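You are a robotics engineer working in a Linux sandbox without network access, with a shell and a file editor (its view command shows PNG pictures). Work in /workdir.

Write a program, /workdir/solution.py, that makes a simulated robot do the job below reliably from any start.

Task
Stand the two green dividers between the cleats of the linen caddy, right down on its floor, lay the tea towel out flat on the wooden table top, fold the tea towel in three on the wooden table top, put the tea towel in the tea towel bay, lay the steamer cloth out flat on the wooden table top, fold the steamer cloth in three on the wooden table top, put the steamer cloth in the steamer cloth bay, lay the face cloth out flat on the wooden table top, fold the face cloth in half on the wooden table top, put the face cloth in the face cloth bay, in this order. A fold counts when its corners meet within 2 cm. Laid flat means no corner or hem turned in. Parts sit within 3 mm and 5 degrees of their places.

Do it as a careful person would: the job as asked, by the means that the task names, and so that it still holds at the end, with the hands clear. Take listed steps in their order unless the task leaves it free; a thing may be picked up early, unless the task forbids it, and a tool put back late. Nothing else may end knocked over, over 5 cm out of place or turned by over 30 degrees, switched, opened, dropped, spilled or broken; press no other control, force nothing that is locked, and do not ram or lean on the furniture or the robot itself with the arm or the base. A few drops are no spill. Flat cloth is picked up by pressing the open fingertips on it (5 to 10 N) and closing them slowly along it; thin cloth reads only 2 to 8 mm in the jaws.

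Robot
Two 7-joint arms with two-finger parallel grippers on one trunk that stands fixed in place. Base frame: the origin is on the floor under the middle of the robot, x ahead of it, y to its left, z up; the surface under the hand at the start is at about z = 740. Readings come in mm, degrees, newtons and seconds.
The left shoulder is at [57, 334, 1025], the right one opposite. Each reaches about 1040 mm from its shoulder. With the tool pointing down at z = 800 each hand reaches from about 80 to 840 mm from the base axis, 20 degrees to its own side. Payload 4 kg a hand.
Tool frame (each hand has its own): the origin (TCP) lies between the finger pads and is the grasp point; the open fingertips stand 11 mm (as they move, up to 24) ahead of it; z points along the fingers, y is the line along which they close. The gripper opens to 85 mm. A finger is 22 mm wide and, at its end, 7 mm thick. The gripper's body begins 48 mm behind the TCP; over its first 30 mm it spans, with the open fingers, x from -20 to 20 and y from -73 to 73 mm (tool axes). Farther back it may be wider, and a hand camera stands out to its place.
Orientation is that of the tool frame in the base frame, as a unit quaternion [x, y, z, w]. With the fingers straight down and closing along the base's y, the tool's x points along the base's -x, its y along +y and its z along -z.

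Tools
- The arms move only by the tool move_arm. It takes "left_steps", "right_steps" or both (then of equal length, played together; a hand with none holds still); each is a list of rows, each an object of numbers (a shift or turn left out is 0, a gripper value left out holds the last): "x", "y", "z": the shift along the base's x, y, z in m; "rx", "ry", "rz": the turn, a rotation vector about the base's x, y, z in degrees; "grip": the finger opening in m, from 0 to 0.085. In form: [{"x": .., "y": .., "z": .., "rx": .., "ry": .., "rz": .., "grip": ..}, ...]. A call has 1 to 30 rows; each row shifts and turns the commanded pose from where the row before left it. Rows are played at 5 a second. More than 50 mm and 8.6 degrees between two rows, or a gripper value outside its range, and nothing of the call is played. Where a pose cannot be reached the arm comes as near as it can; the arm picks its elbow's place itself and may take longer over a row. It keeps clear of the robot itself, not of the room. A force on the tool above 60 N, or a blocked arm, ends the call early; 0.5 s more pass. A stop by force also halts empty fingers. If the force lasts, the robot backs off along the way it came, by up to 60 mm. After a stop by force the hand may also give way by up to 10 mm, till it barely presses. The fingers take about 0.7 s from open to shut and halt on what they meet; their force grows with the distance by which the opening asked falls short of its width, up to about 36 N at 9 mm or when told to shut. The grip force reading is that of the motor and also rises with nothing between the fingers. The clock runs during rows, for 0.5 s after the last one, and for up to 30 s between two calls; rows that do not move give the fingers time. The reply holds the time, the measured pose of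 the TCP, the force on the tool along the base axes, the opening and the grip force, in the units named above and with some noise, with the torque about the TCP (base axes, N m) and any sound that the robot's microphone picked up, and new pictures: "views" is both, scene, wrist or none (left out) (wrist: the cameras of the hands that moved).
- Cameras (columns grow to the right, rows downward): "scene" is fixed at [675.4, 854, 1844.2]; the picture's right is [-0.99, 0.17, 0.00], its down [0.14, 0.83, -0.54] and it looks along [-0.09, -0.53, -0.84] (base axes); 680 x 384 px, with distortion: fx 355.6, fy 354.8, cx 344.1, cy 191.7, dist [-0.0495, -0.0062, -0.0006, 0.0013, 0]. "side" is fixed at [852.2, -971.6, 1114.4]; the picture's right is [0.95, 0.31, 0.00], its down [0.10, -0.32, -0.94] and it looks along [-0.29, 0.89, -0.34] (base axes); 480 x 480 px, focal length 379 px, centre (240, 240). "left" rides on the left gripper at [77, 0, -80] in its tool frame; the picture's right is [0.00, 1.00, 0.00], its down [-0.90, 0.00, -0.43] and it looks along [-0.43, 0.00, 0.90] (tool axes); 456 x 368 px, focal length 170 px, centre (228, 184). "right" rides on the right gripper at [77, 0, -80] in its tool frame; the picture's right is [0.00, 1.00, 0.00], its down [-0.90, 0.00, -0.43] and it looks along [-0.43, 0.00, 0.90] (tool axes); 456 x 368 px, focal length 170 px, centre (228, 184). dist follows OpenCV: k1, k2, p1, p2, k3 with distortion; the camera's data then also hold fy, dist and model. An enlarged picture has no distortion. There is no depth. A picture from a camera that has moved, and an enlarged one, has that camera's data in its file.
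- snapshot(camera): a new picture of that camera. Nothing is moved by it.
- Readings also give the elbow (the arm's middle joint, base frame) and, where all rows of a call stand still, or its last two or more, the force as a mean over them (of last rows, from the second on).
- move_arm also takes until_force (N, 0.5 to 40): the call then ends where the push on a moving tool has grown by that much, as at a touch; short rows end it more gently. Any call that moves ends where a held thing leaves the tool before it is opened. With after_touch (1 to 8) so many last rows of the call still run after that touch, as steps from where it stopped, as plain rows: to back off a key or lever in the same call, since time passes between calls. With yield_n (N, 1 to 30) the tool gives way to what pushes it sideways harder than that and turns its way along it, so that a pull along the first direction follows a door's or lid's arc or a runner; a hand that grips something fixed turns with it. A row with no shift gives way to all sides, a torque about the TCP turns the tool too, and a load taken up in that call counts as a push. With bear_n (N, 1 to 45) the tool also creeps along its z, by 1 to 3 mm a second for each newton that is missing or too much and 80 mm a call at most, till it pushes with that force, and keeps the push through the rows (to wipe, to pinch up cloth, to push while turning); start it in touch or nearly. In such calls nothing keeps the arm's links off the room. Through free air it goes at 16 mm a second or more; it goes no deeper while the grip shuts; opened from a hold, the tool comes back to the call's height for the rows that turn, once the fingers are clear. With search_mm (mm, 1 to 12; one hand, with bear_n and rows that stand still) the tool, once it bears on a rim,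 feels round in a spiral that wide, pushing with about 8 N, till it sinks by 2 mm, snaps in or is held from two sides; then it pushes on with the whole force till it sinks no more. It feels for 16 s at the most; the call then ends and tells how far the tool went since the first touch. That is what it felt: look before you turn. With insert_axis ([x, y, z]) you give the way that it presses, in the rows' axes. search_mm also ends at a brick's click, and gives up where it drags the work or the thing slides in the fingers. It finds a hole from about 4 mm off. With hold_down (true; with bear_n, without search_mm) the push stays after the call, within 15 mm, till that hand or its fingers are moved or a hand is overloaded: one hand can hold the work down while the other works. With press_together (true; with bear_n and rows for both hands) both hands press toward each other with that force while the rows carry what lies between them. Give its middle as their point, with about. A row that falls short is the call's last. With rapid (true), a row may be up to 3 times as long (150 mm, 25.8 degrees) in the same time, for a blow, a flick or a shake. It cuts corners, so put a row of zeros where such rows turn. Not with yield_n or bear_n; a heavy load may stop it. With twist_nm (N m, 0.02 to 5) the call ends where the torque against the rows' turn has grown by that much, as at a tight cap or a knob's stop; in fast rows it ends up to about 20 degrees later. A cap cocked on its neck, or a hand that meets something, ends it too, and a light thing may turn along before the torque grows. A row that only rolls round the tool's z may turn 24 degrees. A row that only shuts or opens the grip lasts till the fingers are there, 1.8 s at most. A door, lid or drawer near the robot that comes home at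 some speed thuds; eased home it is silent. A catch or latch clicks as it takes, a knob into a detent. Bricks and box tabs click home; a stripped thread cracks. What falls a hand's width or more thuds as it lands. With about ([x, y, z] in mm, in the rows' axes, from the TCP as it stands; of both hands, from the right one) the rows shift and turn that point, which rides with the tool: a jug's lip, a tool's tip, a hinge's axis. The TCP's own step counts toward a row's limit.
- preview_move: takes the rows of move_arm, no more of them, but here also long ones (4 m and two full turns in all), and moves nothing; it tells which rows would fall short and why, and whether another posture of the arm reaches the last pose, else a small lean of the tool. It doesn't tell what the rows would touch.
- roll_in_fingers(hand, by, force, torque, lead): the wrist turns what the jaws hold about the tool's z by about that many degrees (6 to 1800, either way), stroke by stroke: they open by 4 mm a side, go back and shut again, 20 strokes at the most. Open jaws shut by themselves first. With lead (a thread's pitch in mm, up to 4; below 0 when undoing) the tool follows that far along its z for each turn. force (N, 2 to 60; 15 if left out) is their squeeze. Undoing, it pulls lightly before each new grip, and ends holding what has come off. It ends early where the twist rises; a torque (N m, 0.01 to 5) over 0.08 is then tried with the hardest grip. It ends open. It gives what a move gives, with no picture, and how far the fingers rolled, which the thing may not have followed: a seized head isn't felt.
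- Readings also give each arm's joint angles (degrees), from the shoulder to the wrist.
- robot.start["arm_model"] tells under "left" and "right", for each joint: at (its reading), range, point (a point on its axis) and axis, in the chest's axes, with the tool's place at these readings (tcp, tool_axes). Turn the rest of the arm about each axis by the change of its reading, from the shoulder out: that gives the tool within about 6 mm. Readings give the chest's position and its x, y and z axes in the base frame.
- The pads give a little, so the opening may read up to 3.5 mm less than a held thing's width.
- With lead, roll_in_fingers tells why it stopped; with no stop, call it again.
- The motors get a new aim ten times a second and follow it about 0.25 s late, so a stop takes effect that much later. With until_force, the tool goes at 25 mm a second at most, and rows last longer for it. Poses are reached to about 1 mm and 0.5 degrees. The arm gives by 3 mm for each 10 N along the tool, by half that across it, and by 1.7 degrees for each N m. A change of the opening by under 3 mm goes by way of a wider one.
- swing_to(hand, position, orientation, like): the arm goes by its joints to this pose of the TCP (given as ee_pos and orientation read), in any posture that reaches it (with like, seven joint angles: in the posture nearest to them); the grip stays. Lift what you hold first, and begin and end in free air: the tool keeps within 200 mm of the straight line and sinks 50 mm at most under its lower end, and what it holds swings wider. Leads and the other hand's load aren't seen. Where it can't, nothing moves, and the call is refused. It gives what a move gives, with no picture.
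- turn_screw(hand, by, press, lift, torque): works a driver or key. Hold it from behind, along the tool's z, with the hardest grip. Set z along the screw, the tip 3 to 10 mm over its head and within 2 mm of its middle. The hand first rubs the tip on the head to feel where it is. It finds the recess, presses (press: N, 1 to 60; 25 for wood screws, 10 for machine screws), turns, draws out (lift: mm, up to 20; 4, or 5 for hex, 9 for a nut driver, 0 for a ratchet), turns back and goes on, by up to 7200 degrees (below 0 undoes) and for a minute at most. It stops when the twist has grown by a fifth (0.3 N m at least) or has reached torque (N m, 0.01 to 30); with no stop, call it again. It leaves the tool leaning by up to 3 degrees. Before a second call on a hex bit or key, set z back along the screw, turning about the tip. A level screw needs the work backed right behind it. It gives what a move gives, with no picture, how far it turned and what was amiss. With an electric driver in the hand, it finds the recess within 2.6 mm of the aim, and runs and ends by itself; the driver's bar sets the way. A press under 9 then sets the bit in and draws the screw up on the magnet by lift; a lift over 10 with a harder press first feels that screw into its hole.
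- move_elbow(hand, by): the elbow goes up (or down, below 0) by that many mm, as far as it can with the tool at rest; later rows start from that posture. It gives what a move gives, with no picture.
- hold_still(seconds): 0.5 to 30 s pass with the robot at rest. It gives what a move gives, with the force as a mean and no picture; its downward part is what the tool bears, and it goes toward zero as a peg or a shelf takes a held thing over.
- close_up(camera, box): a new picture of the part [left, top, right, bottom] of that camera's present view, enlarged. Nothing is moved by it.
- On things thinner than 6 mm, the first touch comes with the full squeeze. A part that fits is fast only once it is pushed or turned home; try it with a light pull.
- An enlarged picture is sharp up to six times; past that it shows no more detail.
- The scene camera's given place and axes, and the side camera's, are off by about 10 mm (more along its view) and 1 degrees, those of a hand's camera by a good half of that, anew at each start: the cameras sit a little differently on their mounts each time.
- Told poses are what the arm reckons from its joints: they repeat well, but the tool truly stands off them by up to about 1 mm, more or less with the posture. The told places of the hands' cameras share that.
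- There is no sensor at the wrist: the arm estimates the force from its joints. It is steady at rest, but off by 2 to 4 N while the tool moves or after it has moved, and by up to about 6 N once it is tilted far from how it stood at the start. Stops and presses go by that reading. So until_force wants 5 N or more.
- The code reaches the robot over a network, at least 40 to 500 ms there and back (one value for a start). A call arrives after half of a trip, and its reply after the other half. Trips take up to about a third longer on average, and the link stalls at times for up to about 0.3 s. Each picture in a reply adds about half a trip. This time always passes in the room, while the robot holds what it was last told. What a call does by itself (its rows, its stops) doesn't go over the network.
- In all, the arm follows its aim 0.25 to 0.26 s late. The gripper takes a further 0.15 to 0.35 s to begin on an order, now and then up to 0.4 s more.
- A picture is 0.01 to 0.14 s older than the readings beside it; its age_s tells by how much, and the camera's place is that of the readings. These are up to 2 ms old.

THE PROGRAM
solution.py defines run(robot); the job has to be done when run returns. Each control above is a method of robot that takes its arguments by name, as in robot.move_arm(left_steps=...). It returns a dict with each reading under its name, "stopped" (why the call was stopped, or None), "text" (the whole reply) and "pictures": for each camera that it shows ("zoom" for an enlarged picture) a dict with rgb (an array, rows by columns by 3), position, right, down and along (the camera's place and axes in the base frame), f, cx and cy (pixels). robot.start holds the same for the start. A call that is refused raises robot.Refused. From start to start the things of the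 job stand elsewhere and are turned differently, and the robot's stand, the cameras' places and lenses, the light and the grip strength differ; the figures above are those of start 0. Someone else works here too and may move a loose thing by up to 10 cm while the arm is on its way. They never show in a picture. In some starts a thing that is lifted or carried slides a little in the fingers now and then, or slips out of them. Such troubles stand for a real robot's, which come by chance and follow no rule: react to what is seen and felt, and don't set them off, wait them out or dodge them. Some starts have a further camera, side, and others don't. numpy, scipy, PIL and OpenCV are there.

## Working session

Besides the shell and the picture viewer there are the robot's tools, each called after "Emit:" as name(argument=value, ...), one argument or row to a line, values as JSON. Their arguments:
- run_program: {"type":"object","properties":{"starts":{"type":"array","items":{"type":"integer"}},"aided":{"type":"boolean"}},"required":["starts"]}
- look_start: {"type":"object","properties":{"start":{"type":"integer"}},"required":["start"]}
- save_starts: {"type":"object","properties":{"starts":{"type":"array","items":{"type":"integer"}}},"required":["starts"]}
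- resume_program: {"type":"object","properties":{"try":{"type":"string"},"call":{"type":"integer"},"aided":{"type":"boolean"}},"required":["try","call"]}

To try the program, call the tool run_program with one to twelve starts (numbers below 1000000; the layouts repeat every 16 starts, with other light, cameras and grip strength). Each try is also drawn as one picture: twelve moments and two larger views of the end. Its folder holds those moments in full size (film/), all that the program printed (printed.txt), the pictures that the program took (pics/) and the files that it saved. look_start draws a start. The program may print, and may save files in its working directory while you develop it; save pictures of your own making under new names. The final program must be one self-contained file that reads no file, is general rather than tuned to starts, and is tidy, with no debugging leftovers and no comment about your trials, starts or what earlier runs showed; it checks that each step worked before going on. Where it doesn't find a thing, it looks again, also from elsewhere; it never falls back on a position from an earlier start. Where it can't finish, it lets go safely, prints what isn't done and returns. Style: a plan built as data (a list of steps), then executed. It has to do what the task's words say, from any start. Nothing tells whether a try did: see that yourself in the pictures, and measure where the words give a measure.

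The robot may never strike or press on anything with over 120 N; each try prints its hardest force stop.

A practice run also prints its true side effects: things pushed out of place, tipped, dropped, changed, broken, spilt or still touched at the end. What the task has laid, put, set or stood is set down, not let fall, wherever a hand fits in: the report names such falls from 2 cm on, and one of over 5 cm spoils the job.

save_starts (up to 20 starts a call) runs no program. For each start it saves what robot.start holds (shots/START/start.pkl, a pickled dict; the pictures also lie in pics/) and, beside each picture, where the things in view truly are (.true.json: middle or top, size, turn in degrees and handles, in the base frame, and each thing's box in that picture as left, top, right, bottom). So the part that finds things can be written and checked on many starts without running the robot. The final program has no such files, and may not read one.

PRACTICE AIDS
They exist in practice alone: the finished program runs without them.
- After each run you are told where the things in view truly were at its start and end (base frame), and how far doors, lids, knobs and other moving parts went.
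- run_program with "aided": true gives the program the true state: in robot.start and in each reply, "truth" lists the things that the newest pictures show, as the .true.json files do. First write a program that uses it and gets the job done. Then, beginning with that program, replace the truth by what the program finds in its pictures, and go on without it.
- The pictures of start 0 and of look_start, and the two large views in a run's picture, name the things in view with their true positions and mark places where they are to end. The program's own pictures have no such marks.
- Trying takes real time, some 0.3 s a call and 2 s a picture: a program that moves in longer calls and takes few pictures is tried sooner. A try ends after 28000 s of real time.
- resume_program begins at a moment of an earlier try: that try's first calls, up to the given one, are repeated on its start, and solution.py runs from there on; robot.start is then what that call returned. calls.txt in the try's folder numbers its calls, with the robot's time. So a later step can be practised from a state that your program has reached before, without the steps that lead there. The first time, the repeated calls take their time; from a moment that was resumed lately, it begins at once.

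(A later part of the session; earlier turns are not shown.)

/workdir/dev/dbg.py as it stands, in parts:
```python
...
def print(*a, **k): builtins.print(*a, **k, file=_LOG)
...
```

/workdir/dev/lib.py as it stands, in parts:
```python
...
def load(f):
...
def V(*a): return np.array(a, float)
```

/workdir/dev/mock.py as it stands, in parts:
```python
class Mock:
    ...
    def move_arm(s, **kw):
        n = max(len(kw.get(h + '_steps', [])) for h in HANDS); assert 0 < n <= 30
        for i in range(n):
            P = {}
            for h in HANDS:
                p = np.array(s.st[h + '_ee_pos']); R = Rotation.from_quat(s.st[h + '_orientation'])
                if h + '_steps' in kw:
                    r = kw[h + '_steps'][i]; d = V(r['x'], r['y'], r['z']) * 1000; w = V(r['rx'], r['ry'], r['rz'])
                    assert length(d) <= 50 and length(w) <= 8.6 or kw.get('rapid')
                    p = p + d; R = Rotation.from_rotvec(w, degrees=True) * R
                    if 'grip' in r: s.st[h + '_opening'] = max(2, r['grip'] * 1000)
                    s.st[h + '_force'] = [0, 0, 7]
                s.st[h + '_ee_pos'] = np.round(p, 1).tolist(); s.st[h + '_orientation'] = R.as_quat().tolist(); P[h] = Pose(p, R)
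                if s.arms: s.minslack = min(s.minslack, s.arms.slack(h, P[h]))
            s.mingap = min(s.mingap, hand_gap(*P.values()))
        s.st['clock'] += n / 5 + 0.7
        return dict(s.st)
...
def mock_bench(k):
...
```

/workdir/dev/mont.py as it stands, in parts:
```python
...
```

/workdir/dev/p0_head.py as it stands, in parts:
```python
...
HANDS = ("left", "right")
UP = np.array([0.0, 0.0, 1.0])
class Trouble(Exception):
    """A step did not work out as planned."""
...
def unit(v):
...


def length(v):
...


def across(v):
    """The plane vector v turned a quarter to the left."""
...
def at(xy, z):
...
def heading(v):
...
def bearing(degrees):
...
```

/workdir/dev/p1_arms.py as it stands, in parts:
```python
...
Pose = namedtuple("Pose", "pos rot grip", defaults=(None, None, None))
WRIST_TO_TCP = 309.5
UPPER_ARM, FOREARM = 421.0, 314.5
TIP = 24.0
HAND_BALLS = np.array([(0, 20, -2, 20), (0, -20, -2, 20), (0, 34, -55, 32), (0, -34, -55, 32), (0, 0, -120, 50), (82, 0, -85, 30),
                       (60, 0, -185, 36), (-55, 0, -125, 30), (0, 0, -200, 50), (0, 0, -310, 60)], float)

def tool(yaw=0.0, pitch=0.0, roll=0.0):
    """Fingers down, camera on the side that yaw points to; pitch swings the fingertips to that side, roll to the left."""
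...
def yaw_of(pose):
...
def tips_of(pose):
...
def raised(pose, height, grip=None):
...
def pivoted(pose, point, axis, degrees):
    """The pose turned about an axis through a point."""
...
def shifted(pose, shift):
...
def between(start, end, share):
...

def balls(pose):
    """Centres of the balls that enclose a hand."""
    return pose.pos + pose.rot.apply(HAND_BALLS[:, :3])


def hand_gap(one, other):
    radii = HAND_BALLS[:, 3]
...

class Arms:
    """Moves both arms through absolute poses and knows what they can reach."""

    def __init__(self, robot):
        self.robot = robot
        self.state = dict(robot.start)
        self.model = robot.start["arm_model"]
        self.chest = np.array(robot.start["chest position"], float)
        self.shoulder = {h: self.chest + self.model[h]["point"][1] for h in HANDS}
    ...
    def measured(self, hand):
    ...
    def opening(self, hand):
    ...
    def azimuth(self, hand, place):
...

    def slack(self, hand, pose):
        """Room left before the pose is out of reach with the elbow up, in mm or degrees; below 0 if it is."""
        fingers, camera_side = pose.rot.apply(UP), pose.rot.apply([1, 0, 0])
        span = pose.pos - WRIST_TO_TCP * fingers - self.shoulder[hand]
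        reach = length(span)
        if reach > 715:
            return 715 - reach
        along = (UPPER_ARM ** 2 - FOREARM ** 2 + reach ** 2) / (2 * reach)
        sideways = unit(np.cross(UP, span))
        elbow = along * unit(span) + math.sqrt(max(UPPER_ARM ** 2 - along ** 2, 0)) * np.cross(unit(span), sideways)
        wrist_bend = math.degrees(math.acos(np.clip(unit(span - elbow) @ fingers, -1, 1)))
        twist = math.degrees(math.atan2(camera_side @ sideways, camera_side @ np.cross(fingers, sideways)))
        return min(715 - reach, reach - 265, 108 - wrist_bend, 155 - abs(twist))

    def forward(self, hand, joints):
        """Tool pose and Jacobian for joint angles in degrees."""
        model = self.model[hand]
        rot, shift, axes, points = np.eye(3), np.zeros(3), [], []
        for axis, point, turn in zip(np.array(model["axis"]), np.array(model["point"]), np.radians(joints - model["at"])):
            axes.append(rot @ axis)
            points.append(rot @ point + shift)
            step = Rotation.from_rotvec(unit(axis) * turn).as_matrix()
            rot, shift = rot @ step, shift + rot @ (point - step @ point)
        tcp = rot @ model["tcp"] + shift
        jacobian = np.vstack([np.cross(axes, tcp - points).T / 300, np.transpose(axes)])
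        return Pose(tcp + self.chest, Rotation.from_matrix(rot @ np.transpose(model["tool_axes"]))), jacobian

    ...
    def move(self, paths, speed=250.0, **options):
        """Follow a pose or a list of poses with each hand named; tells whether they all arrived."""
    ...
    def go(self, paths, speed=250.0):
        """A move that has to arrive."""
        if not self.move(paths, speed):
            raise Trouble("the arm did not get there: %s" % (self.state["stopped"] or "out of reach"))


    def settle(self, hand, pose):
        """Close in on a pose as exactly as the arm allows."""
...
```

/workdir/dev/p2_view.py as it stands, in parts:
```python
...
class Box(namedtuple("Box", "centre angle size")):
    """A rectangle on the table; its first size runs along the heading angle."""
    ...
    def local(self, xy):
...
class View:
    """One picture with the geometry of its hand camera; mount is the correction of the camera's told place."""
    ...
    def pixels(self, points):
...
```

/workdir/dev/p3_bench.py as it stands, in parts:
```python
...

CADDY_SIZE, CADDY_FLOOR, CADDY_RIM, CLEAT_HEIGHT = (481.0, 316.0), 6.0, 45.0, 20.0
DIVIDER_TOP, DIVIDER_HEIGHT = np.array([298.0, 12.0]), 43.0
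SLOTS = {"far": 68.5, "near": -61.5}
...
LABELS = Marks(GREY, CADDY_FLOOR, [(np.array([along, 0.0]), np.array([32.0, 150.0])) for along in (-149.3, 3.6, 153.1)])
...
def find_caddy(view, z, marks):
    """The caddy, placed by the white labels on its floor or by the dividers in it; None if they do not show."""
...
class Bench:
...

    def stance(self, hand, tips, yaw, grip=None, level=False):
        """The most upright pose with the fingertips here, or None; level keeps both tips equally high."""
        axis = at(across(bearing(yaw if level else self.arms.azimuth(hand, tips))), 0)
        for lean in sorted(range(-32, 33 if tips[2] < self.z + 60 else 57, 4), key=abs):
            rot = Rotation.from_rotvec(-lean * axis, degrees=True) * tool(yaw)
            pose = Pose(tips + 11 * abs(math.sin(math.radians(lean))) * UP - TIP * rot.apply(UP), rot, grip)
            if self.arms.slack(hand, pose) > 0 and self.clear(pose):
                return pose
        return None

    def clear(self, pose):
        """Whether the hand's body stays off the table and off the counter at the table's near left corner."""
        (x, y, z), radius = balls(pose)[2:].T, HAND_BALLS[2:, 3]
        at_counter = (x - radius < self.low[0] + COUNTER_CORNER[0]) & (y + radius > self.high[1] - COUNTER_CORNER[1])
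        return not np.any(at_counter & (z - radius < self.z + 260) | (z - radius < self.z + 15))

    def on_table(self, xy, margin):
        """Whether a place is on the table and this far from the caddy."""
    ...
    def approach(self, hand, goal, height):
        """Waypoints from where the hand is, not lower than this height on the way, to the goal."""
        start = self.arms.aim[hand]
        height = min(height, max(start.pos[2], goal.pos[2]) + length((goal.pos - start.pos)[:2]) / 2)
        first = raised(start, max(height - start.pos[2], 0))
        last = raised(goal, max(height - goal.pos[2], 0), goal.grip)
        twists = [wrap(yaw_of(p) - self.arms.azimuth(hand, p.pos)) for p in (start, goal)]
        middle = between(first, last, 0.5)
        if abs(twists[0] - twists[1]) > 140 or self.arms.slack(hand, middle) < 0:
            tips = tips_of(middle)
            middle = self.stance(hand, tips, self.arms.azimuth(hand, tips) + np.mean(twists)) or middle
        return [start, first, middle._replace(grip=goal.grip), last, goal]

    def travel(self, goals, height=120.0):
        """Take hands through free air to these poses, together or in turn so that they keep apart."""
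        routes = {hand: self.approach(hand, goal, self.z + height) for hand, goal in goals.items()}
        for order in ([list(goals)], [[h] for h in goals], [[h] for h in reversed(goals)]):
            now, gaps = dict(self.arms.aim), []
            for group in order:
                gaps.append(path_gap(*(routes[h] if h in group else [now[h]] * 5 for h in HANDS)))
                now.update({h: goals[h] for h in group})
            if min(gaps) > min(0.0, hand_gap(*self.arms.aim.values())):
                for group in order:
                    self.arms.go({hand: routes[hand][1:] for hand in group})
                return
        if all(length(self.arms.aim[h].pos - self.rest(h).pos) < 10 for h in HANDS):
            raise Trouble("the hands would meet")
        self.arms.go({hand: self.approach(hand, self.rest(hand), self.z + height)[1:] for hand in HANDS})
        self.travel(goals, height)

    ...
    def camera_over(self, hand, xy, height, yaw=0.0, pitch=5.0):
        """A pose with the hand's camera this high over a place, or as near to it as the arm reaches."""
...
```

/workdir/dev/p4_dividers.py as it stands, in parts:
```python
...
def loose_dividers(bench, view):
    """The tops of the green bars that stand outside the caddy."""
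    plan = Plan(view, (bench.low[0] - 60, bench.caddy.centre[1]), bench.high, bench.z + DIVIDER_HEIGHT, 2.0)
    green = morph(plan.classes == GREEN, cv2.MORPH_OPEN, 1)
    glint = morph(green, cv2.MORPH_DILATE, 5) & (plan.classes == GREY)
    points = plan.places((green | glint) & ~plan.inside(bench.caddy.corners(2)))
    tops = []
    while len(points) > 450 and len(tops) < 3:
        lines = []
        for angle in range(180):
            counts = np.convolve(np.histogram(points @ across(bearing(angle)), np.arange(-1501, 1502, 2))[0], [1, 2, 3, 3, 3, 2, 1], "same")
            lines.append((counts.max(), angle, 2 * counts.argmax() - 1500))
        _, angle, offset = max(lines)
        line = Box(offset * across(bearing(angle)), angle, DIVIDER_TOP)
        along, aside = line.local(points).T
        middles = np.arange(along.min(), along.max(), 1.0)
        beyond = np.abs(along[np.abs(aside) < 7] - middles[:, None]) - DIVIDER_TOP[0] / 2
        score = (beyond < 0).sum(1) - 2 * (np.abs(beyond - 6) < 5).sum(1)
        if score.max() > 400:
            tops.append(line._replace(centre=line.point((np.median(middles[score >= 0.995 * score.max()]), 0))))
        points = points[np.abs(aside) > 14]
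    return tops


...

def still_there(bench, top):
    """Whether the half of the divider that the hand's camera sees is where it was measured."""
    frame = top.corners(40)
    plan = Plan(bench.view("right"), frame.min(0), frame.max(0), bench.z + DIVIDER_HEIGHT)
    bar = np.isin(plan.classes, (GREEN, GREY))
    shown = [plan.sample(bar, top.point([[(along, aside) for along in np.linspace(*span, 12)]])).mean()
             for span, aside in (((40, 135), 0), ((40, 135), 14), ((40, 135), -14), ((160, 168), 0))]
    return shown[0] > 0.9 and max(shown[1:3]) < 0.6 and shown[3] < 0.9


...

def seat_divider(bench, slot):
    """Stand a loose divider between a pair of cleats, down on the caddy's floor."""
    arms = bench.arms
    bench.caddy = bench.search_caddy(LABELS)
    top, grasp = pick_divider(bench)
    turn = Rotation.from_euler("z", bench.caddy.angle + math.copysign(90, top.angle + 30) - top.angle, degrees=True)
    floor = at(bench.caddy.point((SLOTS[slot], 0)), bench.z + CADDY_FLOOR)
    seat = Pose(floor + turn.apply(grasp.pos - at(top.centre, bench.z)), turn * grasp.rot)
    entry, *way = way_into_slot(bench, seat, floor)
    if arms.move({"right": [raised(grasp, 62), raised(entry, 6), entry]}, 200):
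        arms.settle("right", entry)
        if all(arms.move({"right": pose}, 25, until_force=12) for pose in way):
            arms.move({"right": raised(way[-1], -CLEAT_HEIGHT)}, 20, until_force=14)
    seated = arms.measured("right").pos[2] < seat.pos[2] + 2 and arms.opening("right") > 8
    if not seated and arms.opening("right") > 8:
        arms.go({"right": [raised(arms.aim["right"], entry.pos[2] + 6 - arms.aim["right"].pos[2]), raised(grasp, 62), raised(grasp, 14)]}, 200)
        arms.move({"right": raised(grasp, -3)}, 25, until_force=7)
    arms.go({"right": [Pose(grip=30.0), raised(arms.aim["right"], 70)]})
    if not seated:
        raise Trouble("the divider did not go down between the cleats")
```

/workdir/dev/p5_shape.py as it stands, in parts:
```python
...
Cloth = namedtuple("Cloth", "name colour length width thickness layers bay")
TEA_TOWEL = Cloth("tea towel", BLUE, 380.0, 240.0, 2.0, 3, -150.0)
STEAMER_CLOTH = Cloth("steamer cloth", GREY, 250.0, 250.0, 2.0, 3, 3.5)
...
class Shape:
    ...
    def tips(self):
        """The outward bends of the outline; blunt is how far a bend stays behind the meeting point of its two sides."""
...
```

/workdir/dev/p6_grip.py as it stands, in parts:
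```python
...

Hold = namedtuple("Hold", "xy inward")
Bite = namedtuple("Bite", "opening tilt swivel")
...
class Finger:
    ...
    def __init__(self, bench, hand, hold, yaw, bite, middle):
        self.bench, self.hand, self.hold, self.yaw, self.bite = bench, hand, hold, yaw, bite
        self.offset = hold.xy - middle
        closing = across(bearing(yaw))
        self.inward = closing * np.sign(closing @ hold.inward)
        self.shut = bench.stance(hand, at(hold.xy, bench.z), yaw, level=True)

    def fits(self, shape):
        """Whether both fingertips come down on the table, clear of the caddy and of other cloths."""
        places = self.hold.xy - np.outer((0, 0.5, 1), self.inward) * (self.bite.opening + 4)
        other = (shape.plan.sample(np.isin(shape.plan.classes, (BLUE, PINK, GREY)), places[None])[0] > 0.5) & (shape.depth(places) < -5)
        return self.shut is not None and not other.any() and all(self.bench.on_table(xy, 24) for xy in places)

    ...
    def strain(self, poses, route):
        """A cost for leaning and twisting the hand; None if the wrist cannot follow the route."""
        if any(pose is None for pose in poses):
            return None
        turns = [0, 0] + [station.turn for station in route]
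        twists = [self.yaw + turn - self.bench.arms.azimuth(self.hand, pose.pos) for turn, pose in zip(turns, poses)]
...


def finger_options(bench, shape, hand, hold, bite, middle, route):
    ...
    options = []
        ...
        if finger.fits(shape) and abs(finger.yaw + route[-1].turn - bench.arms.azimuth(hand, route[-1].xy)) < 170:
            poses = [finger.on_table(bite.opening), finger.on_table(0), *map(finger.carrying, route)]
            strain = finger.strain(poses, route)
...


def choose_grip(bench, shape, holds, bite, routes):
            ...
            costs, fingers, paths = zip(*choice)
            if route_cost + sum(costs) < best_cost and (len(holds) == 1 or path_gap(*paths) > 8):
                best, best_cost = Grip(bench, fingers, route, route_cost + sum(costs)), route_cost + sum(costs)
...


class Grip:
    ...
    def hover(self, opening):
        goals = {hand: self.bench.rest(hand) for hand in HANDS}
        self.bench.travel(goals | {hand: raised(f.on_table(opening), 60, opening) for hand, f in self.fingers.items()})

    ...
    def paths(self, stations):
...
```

View /tmp/m.png

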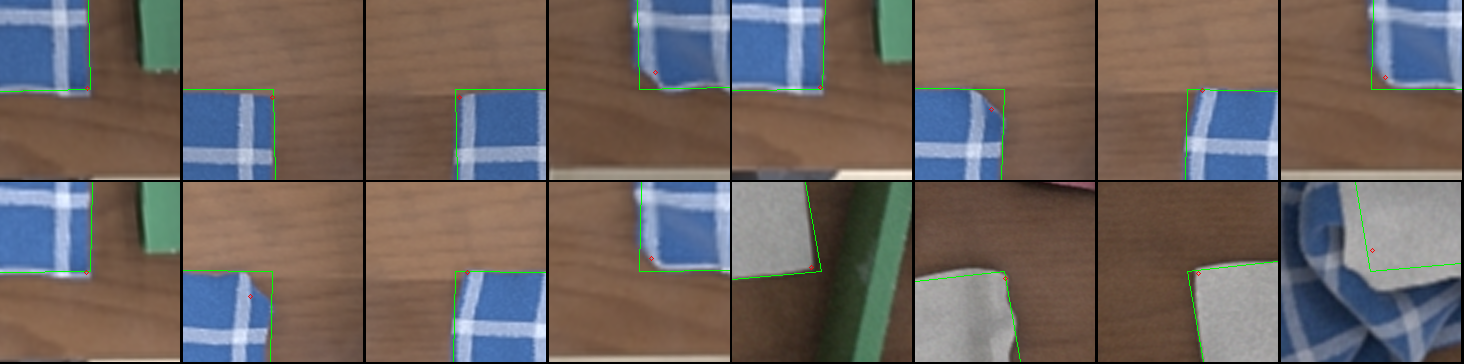

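```bash
cd /workdir; cat > /tmp/a.py <<'EOF'
exec(open('/workdir/dev/lib.py').read())
os.chdir('/tmp')
exec(open('/workdir/dev/dbg.py').read()); exec(open('/workdir/dev/mock.py').read())
import re
m,robot,b=mock_bench(5); A=b.arms
def chain(hand,j):
    model=A.model[hand]; rot,shift,pts=np.eye(3),np.zeros(3),[]
    for axis,point,turn in zip(np.array(model["axis"]),np.array(model["point"]),np.radians(np.array(j,float)-model["at"])):
        pts.append(rot@point+shift+A.chest); step=Rotation.from_rotvec(unit(axis)*turn).as_matrix(); rot,shift=rot@step,shift+rot@(point-step@point)
    return pts[1],pts[3],pts[5],A.forward(hand,np.array(j,float))[0]
def seg(a,b,n=12): return a+np.outer(np.linspace(0,1,n),b-a)
def up_elbow(hand,w):
    span=w-A.shoulder[hand]; reach=min(length(span),735); along=(UPPER_ARM**2-FOREARM**2+reach**2)/(2*reach); s=unit(np.cross(UP,span))
    return A.shoulder[hand]+along*unit(span)+math.sqrt(max(UPPER_ARM**2-along**2,0))*np.cross(unit(span),s)
rows=[]
for f in glob.glob('/workdir/runs/0*/log.txt'):
    L=open(f).read().split('\n')
    for i,l in enumerate(L):
        js=re.findall(r'j(\[[^]]*\])',l)
        if len(js)==2:
            bad=any('other arm' in x for x in L[i+1:i+3] if not x.startswith('  #')) and not L[i+1].startswith('  #')
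            c=[chain(h,json.loads(j)) for h,j in zip(HANDS,js)]
            d=lambda P,Q: np.linalg.norm(P[:,None]-Q,axis=-1).min()
            fore=[seg(x[1],x[2]) for x in c]; wr=[seg(x[2],x[3].pos-120*x[3].rot.apply(UP)) for x in c]; upp=[seg(x[0],x[1]) for x in c]
            mf=[seg(up_elbow(h,x[2]),x[2]) for h,x in zip(HANDS,c)]
            rows.append((round(min(d(fore[0],fore[1]),d(fore[0],wr[1]),d(wr[0],fore[1]))),round(min(d(mf[0],mf[1]),d(mf[0],wr[1]),d(wr[0],mf[1]))),round(d(wr[0],wr[1])),round(min(d(upp[0],np.r_[fore[1],wr[1]]),d(upp[1],np.r_[fore[0],wr[0]]))),round(hand_gap(c[0][3],c[1][3])),bad,f[14:25],l[:7]))
builtins.print('fore(real) fore(model) wrist upper gap bad')
for r in sorted(rows)[:8]+[r for r in rows if r[5]]: builtins.print(r)
EOF
python3 /tmp/a.py
```

```text
fore(real) fore(model) wrist upper gap bad
(88, 82, 330, 86, 201, True, '017_start9/', '  #168 ')
(93, 87, 243, 111, 48, True, '017_start5/', '  #108 ')
(109, 98, 316, 109, 186, True, '017_start9/', '  #162 ')
(109, 137, 187, 189, 32, False, '017_start4/', '  #201 ')
(109, 138, 183, 198, 29, False, '017_start4/', '  #202 ')
(111, 90, 230, 134, 40, True, '017_start5/', '  #102 ')
(114, 90, 167, 220, 13, True, '017_start0/', '  #189 ')
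(116, 98, 237, 137, 44, True, '017_start5/', '  #96 t')
(114, 90, 167, 220, 13, True, '017_start0/', '  #189 ')
(109, 98, 316, 109, 186, True, '017_start9/', '  #162 ')
(88, 82, 330, 86, 201, True, '017_start9/', '  #168 ')
(127, 110, 248, 144, 76, True, '017_start5/', '  #90 t')
(116, 98, 237, 137, 44, True, '017_start5/', '  #96 t')
(111, 90, 230, 134, 40, True, '017_start5/', '  #102 ')
(93, 87, 243, 111, 48, True, '017_start5/', '  #108 ')
```

```bash
cd /workdir; python3 - <<'EOF'
def sub(f, a, b, n=1):
    s=open(f).read(); assert s.count(a)>=1, (f,a); open(f,'w').write(s.replace(a,b) if n==0 else s.replace(a,b,n))
f='dev/p1_arms.py'
s=open(f).read()
i=s.index('def balls(pose):'); j=s.index('class Arms:')
s=s[:i]+'''def balls(pose):
    """Centres of the balls that enclose a hand."""
    return pose.pos + pose.rot.apply(HAND_BALLS[:, :3])


'''+s[j:]
i=s.index('    def slack(self'); j=s.index('    def forward(')
s=s[:i]+'''    def limb(self, hand, pose):
        """The places of the elbow, held up, and of the wrist."""
        span = pose.pos - WRIST_TO_TCP * pose.rot.apply(UP) - self.shoulder[hand]
        along = (UPPER_ARM ** 2 - FOREARM ** 2 + span @ span) / (2 * length(span))
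        upward = unit(UP - unit(span)[2] * unit(span))
        elbow = along * unit(span) + math.sqrt(max(UPPER_ARM ** 2 - along ** 2, 0)) * upward
        return self.shoulder[hand] + elbow, self.shoulder[hand] + span

    def slack(self, hand, pose):
        """Room left before the pose is out of reach with the elbow up, in mm or degrees; below 0 if it is."""
        (camera_side, _, fingers), (elbow, wrist) = pose.rot.as_matrix().T, self.limb(hand, pose)
        reach = length(wrist - self.shoulder[hand])
        sideways = at(across(bearing(self.azimuth(hand, wrist))), 0)
        wrist_bend = math.degrees(math.acos(np.clip(unit(wrist - elbow) @ fingers, -1, 1)))
        twist = math.degrees(math.atan2(camera_side @ sideways, camera_side @ np.cross(fingers, sideways)))
        return min(715 - reach, reach - 265, 108 - wrist_bend, 155 - abs(twist))

    def gap(self, poses):
        """The room between the two arms with their hands in these poses."""
        bodies = []
        for hand, pose in poses.items():
            elbow, wrist = self.limb(hand, pose)
            links = np.r_[np.linspace(wrist, elbow, 6), np.linspace(elbow, self.shoulder[hand], 7)[1:4]]
            bodies.append((np.r_[balls(pose), links], np.r_[HAND_BALLS[:, 3], np.full(len(links), ARM_RADIUS)]))
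        (one, radii), (other, other_radii) = bodies
        return float((np.linalg.norm(one[:, None] - other, axis=-1) - radii[:, None] - other_radii).min())

    def path_gap(self, paths):
        """The least room between the arms while both hands run through their poses in step."""
        legs = zip(*map(itertools.pairwise, paths.values()))
        return min(self.gap({hand: between(*ends, share) for hand, ends in zip(paths, leg)}) for leg in legs for share in (1 / 3, 2 / 3, 1))

'''+s[j:]
s=s.replace("UPPER_ARM, FOREARM = 421.0, 314.5","UPPER_ARM, FOREARM, ARM_RADIUS = 421.0, 314.5, 60.0").replace("(0, 0, -310, 60)]","(0, 0, -255, 50)]")
s=s.replace('''"out of reach"))


    def settle''','''"out of reach"))

    def settle''')
open(f,'w').write(s)

f='dev/p3_bench.py'
sub(f,"45.0, 20.0","45.0, 33.0")
s=open(f).read()
i=s.index('    def stance('); j=s.index('    def clear(')
s=s[:i]+'''    def stances(self, hand, tips, yaw, grip=None, level=False):
        """The poses with the fingertips here, the most upright first; level keeps both tips equally high."""
        axis = at(across(bearing(yaw if level else self.arms.azimuth(hand, tips))), 0)
        for lean in sorted(range(-32, 33 if tips[2] < self.z + 60 else 57, 4), key=abs):
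            rot = Rotation.from_rotvec(-lean * axis, degrees=True) * tool(yaw)
            pose = Pose(tips + 11 * abs(math.sin(math.radians(lean))) * UP - TIP * rot.apply(UP), rot, grip)
            if self.arms.slack(hand, pose) > 0 and self.clear(pose):
                yield pose

    def stance(self, hand, tips, yaw, grip=None, level=False):
        return next(self.stances(hand, tips, yaw, grip, level), None)

    def within_reach(self, hand, pose):
        """The pose itself, or one that leans enough to put the fingertips in the same place."""
        return pose if self.arms.slack(hand, pose) > -8 else self.stance(hand, tips_of(pose), yaw_of(pose), pose.grip) or pose

'''+s[j:]
s=s.replace('''        first = raised(start, max(height - start.pos[2], 0))
        last = raised(goal, max(height - goal.pos[2], 0), goal.grip)
''','''        first = self.within_reach(hand, raised(start, max(height - start.pos[2], 0)))
        last = self.within_reach(hand, raised(goal, max(height - goal.pos[2], 0), goal.grip))
''')
s=s.replace("gaps.append(path_gap(*(routes[h] if h in group else [now[h]] * 5 for h in HANDS)))","gaps.append(self.arms.path_gap({h: routes[h] if h in group else [now[h]] * 5 for h in HANDS}))")
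s=s.replace("min(0.0, hand_gap(*self.arms.aim.values()))","min(0.0, self.arms.gap(self.arms.aim) - 1)")
open(f,'w').write(s)

f='dev/p4_dividers.py'
s=open(f).read()
i=s.index('def still_there('); j=s.index('def seat_divider(')
s=s[:i]+'''def green_share(view, points):
    """How many of these points in space look green, as a share."""
    red, green, _ = cv2.remap(view.picture["rgb"], np.float32(view.pixels([points])), None, cv2.INTER_LINEAR)[0].T + 4.0
    return float(np.mean(green > 1.15 * red))


def still_there(bench, top):
    """Whether the hand that hovers over a divider sees it between the fingers, ending where it was measured."""
    view = bench.view("right")
    bar, beyond = (green_share(view, [at(top.point((along, 0)), bench.z + DIVIDER_HEIGHT) for along in np.linspace(*span, 12)])
                   for span in ((-142, 40), (-168, -156)))
    return bar > 0.8 and beyond < 0.5


def way_into_slot(bench, seat, floor):
    """Poses that feel the held divider in, leaning so that an edge leads: one end to the wall, then its side to the cleats."""
    lengthwise, sideways = (at(bearing(bench.caddy.angle + turn), 0) for turn in (90, 0))
    options = []
    for side, lean in itertools.product((-1, 1), (20, 14)):
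        leaning = pivoted(seat, floor + side * DIVIDER_TOP[1] / 2 * sideways, lengthwise, side * lean)
        slanted = pivoted(leaning, floor + DIVIDER_TOP[0] / 2 * lengthwise, sideways, -2.2)
        steps = [(slanted, -3, -3, 12), (slanted, -3, -3, 0), (slanted, 2, -3, 0), (leaning, 1.6, -3, 2), (leaning, 1.2, -3, -2.5),
                 (leaning, 1.2, 2, -2.5), (seat, 1.2, 1.6, -2.5), (seat, 1.2, 1.6, -8)]
        steps = [shifted(pose, along * lengthwise + side * aside * sideways + (CLEAT_HEIGHT + height) * UP) for pose, along, aside, height in steps]
        options.append((min(bench.arms.slack("right", steps[0]), 10) + lean / 10, steps))
    return max(options, key=lambda option: option[0])[1]


def is_seated(bench, slot):
    """Whether the right camera, straight over a slot, sees a divider standing in it from wall to wall."""
    line = Box(bench.caddy.point((SLOTS[slot], 0)), bench.caddy.angle + 90, DIVIDER_TOP)
    bench.travel({"right": bench.camera_over("right", line.point((50, 0)), 310, line.angle, 12)})
    view, z = bench.view("right"), bench.z + CADDY_FLOOR + DIVIDER_HEIGHT
    caddy = find_caddy(view, bench.z, LABELS)
    if caddy:
        line = Box(caddy.point((SLOTS[slot], 0)), caddy.angle + 90, DIVIDER_TOP)
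    return all(green_share(view, [at(line.point((end * along, aside)), z) for along in range(90, 145, 6) for aside in (-2, 2)]) > 0.4 for end in (-1, 1))


'''+s[j:]
i=s.index('    entry, *way =')
s=s[:i]+'''    entry, *way = way_into_slot(bench, seat, floor)
    if arms.move({"right": [raised(grasp, 62), raised(entry, 6), entry]}, 200):
        arms.settle("right", entry)
        if arms.move({"right": way[:5]}, 20, until_force=14) and arms.move({"right": way[5:]}, 20, until_force=14):
            arms.move({"right": raised(way[-1], 5 - CLEAT_HEIGHT)}, 20, until_force=14)
    seated = arms.measured("right").pos[2] < seat.pos[2] + 2 and arms.opening("right") > 8
    if not seated and arms.opening("right") > 8:
        upright = raised(way[-1], arms.aim["right"].pos[2] - way[-1].pos[2] + 1)
        arms.move({"right": [upright, raised(seat, 56)]}, 40)
        arms.go({"right": [raised(grasp, 62), raised(grasp, 24)]}, 200)
        arms.move({"right": raised(grasp, -3)}, 25, until_force=9)
    arms.go({"right": [Pose(grip=30.0), raised(arms.aim["right"], 70)]})
    if not (seated and is_seated(bench, slot)):
        raise Trouble("the divider did not go down between the cleats")
'''
open(f,'w').write(s)

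f='dev/p5_shape.py'
sub(f,'BLUE, 380.0, 240.0','BLUE, 380.0, 250.0')
f='dev/p6_grip.py'
sub(f,'''        self.shut = bench.stance(hand, at(hold.xy, bench.z), yaw, level=True)
''','''        for self.shut in bench.stances(hand, at(hold.xy, bench.z + hold.floor), yaw, level=True):
            if bench.arms.slack(hand, self.on_table(bite.opening)) > 0:
                break
        else:
            self.shut = None
''')
sub(f,'Hold = namedtuple("Hold", "xy inward")','Hold = namedtuple("Hold", "xy inward floor", defaults=(0.0,))')
sub(f,'''        return self.shut is not None and not other.any() and all(self.bench.on_table(xy, 24) for xy in places)''','''        return self.shut is not None and (self.hold.floor > 0 or not other.any() and all(self.bench.on_table(xy, 24) for xy in places))''')
sub(f,"(len(holds) == 1 or path_gap(*paths) > 8)","(len(holds) == 1 or bench.arms.path_gap(dict(zip(hands, paths))) > 8)")
sub(f,"poses = [finger.on_table(bite.opening), finger.on_table(0),","poses = [raised(finger.on_table(bite.opening), 60), finger.on_table(bite.opening), finger.on_table(0),")
sub(f,"turns = [0, 0] + [station","turns = [0, 0, 0] + [station")
sub(f,"{hand: raised(f.on_table(opening), 60, opening) for","{hand: self.bench.within_reach(hand, raised(f.on_table(opening), 60, opening)) for")
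sub('dev/mock.py','hand_gap(*P.values())','s.arms.gap(P) if s.arms else 1e9')
EOF
cat > /tmp/a.py <<'EOF'
exec(open('/workdir/dev/lib.py').read())
os.chdir('/tmp')
exec(open('/workdir/dev/dbg.py').read()); exec(open('/workdir/dev/mock.py').read())
m,robot,b=mock_bench(0)
floor=at(b.caddy.point((SLOTS['far'],0)),746); seat=Pose(floor+(0,0,48),tool(90))
for p in way_into_slot(b,seat,floor):
    R=p.rot*seat.rot.inv(); pts=[p.pos+R.apply(floor+V(a,c,0)-seat.pos)-floor for a,c in ((-6,-149),(6,-149),(-6,149),(6,149))]
    builtins.print(np.round(pts,1).tolist(), round(b.arms.slack('right',p)))
# still_there on hover pictures
for k in (0,2,3,5,8,9,11):
    L=open('/workdir/runs/017_start%d/log.txt'%k).read().split('\n'); d=pickle.load(open('/workdir/runs/017_start%d/looks.pkl'%k,'rb'))[0]
    for f in sorted(glob.glob('/workdir/runs/017_start%d/pics/*_right.png'%k))[:24]:
        p=load(f)
        if p['position'][2]<905:
            R=Rotation.from_matrix(np.transpose([p['right'],p['down'],p['along']])); ax=-(0.9*p['down']+0.43*p['along']); tcp=p['position']-77*unit(ax)-80*UP
            class B: z=740; view=staticmethod(lambda h: View(p,np.zeros(6)))
            builtins.print(k,f[-13:],[still_there(B,Box(tcp[:2]+s*unit(ax)[:2]+t*across(unit(ax)[:2]),heading(ax),DIVIDER_TOP)) for s,t in ((0,0),(20,0),(-25,0),(0,10))]); break
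EOF
python3 /tmp/a.py; R=runs/017_start4/pics; ls $R/*_right.png | sed -n 8,16p | tr '\n' ' '; sed -n 10,22p runs/017_start4/log.txt | cut -c1-100
```

```text
[[-3.0, -151.8, 56.4], [8.3, -151.6, 60.5], [-3.0, 146.0, 45.0], [8.3, 146.2, 49.1]] 74
[[-3.0, -151.8, 44.4], [8.3, -151.6, 48.5], [-3.0, 146.0, 33.0], [8.3, 146.2, 37.1]] 74
[[-3.0, -146.8, 44.4], [8.3, -146.6, 48.5], [-3.0, 151.0, 33.0], [8.3, 151.2, 37.1]] 74
[[-3.0, -147.4, 35.0], [8.3, -147.4, 39.1], [-3.0, 150.6, 35.0], [8.3, 150.6, 39.1]] 74
[[-3.0, -147.8, 30.5], [8.3, -147.8, 34.6], [-3.0, 150.2, 30.5], [8.3, 150.2, 34.6]] 74
[[-8.0, -147.8, 30.5], [3.3, -147.8, 34.6], [-8.0, 150.2, 30.5], [3.3, 150.2, 34.6]] 74
[[-7.6, -147.8, 30.5], [4.4, -147.8, 30.5], [-7.6, 150.2, 30.5], [4.4, 150.2, 30.5]] 48
[[-7.6, -147.8, 25.0], [4.4, -147.8, 25.0], [-7.6, 150.2, 25.0], [4.4, 150.2, 25.0]] 49
0 033_right.png [False, True, False, False]
2 033_right.png [True, False, True, False]
3 033_right.png [True, True, True, False]
5 033_right.png [True, False, True, False]
8 036_right.png [True, True, False, False]
9 036_right.png [False, False, True, False]
11 033_right.png [True, True, True, False]
runs/017_start4/pics/028_right.png runs/017_start4/pics/030_right.png runs/017_start4/pics/033_right.png runs/017_start4/pics/035_right.png runs/017_start4/pics/037_right.png runs/017_start4/pics/040_right.png runs/017_start4/pics/042_right.png runs/017_start4/pics/045_right.png runs/017_start4/pics/046_right.png   #17 t=44.0 real=112 move_arm 22  R [585.8, -327.8, 990.3] F[-0.5, -0.2, 1.0] o85.1/0 j[-8, 32, -7,
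  #20 t=49.3 real=127 move_arm 14  R [576.2, 39.8, 1066.0] F[-0.4, 0.3, 1.7] o85.1/0 j[44, 40, 13, 4
  #22 t=52.7 real=136 move_arm 10  R [579.8, 95.7, 950.0] F[0.9, 0.0, 1.5] o85.1/0 j[35, 47, -5, 54,
  #24 t=54.9 real=144 move_arm 4  R [554.4, 41.9, 951.3] F[1.0, -0.4, 2.1] o85.1/0 j[30, 39, -6, 70,
  #26 t=57.1 real=150 move_arm 4  R [577.5, 95.5, 949.9] F[0.2, -0.2, 1.0] o85.1/0 j[34, 47, -6, 54,
  #28 t=59.3 real=156 move_arm 4  R [553.8, 41.1, 951.5] F[0.3, -0.2, 0.5] o85.1/0 j[30, 39, -7, 69,
  #30 t=61.5 real=162 move_arm 4  R [577.1, 96.8, 950.6] F[0.3, -1.2, 1.5] o85.1/0 j[34, 47, -6, 54,
  #32 t=63.7 real=169 move_arm 4  R [555.2, 41.8, 951.3] F[1.3, -0.5, 0.8] o85.1/0 j[30, 39, -7, 69,
TROUBLE far no loose divider is to be found
  #34 t=67.3 real=179 move_arm 10  R [585.3, -325.6, 988.7] F[-0.1, -1.3, 1.3] o85.1/0 j[-11, 33, -1
  #37 t=72.4 real=193 move_arm 14  R [577.2, 41.3, 1065.0] F[0.4, 0.4, 0.7] o85.1/0 j[43, 40, 9, 46,
  #39 t=75.8 real=203 move_arm 10  R [579.6, 95.9, 951.2] F[1.3, -0.6, 1.6] o85.1/0 j[33, 47, -9, 54
  #41 t=78.1 real=208 move_arm 4  R [554.5, 42.4, 951.4] F[-0.6, -0.5, 1.8] o85.1/0 j[29, 40, -10, 6
```

```bash
cd /workdir; R=runs/017_start4/pics; python3 dev/mont.py 3 0.9 $R/028_right.png $R/030_right.png $R/033_right.png
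```

```text
(no output)
```

View /tmp/m.png

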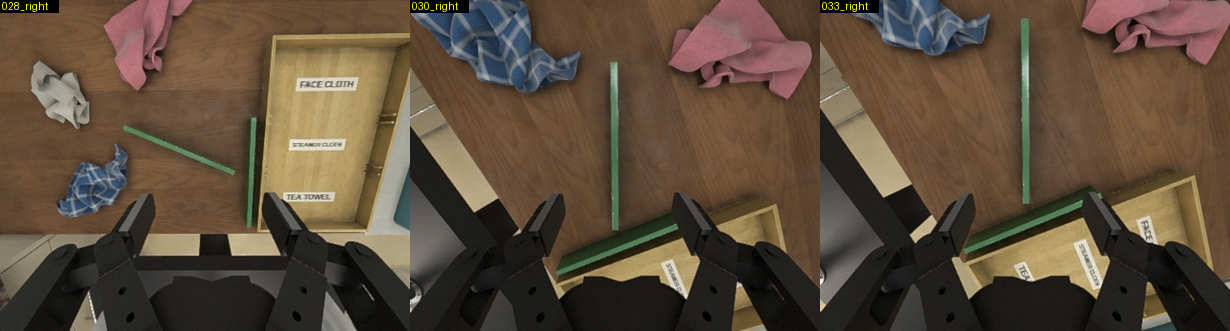

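```bash
cd /workdir; python3 - <<'EOF'
f='dev/p4_dividers.py'
s=open(f).read()
i=s.index("        middles = np.arange(along.min()"); j=s.index("        points = points[np.abs(aside) > 14]")
s=s[:i]+'''        filled = np.histogram(along[np.abs(aside) < 5], np.arange(-1502, 1503, 4))[0] > 2
        score = np.convolve(filled, np.r_[[-2] * 3, 0, [1] * 73, 0, [-2] * 3], "same")
        if score.max() > 45:
            tops.append(line._replace(centre=line.point((4 * np.median(np.flatnonzero(score == score.max())) - 1500, 0))))
'''+s[j:]
s=s.replace("(-168, -156)","(-174, -161)")
open(f,'w').write(s)
EOF
cat > /tmp/a.py <<'EOF'
exec(open('/workdir/dev/lib.py').read())
for k in range(12):
    T=json.load(open('/workdir/shots/%d/pics/000_scene.true.json'%k))['things']; d=pickle.load(open('/workdir/runs/017_start%d/looks.pkl'%k,'rb')) if k!=10 else None
    get=lambda n:[t for t in T if t['name']==n]
    c=np.array(get('linen caddy')[0]['centre'][:2]) if get('linen caddy') else None
    if c is None or d is None: continue
    class B: z=740; caddy=Box(c,0.,CADDY_SIZE); low,high=d[0]['table']
    out=[]
    for f in sorted(glob.glob('/workdir/runs/017_start%d/pics/*_right.png'%k))[6:(9 if k in (1,6,7) else 16)]:
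        p=load(f)
        if p['position'][2]>1000 and p['position'][1]>c[1]+150:
            for top in loose_dividers(B,View(p,np.zeros(6))):
                e=min((top.local(np.array(t['centre'][:2])) for t in get('caddy divider')),key=length); out.append('%d,%d'%tuple(e))
            out.append('|')
    print(k,' '.join(out))
EOF
python3 /tmp/a.py
```

```text
0 0,-3 1,0 | 0,0 1,0 | 0,-3 1,0 | 0,0 3,0 |
1 11,2 | 11,-3 |
2 2,-3 2,-3 | 2,-3 6,-11 | 2,-3 2,-3 | 2,-3 6,-11 |
3 5,1 15,0 | 1,0 17,0 | 5,1 15,0 | 1,0 17,0 |
5 3,4 -12,5 | 1,3 -22,3 | 1,4 3,7 | 3,3 3,3 |
6 3,-1 -15,-1 | 3,2 -13,-2 |
7 3,8 -19,-3 | -3,-5 -6,19 |
8 3,0 0,2 | -2,2 3,3 | 3,0 -1,1 | -2,2 3,1 |
9 -21,-1 | -1,-1 -12,4 | -21,-1 | -3,-1 -12,4 |
11 -13,3 0,4 | 0,2 | 2,4 -11,5 | 1,3 |
```

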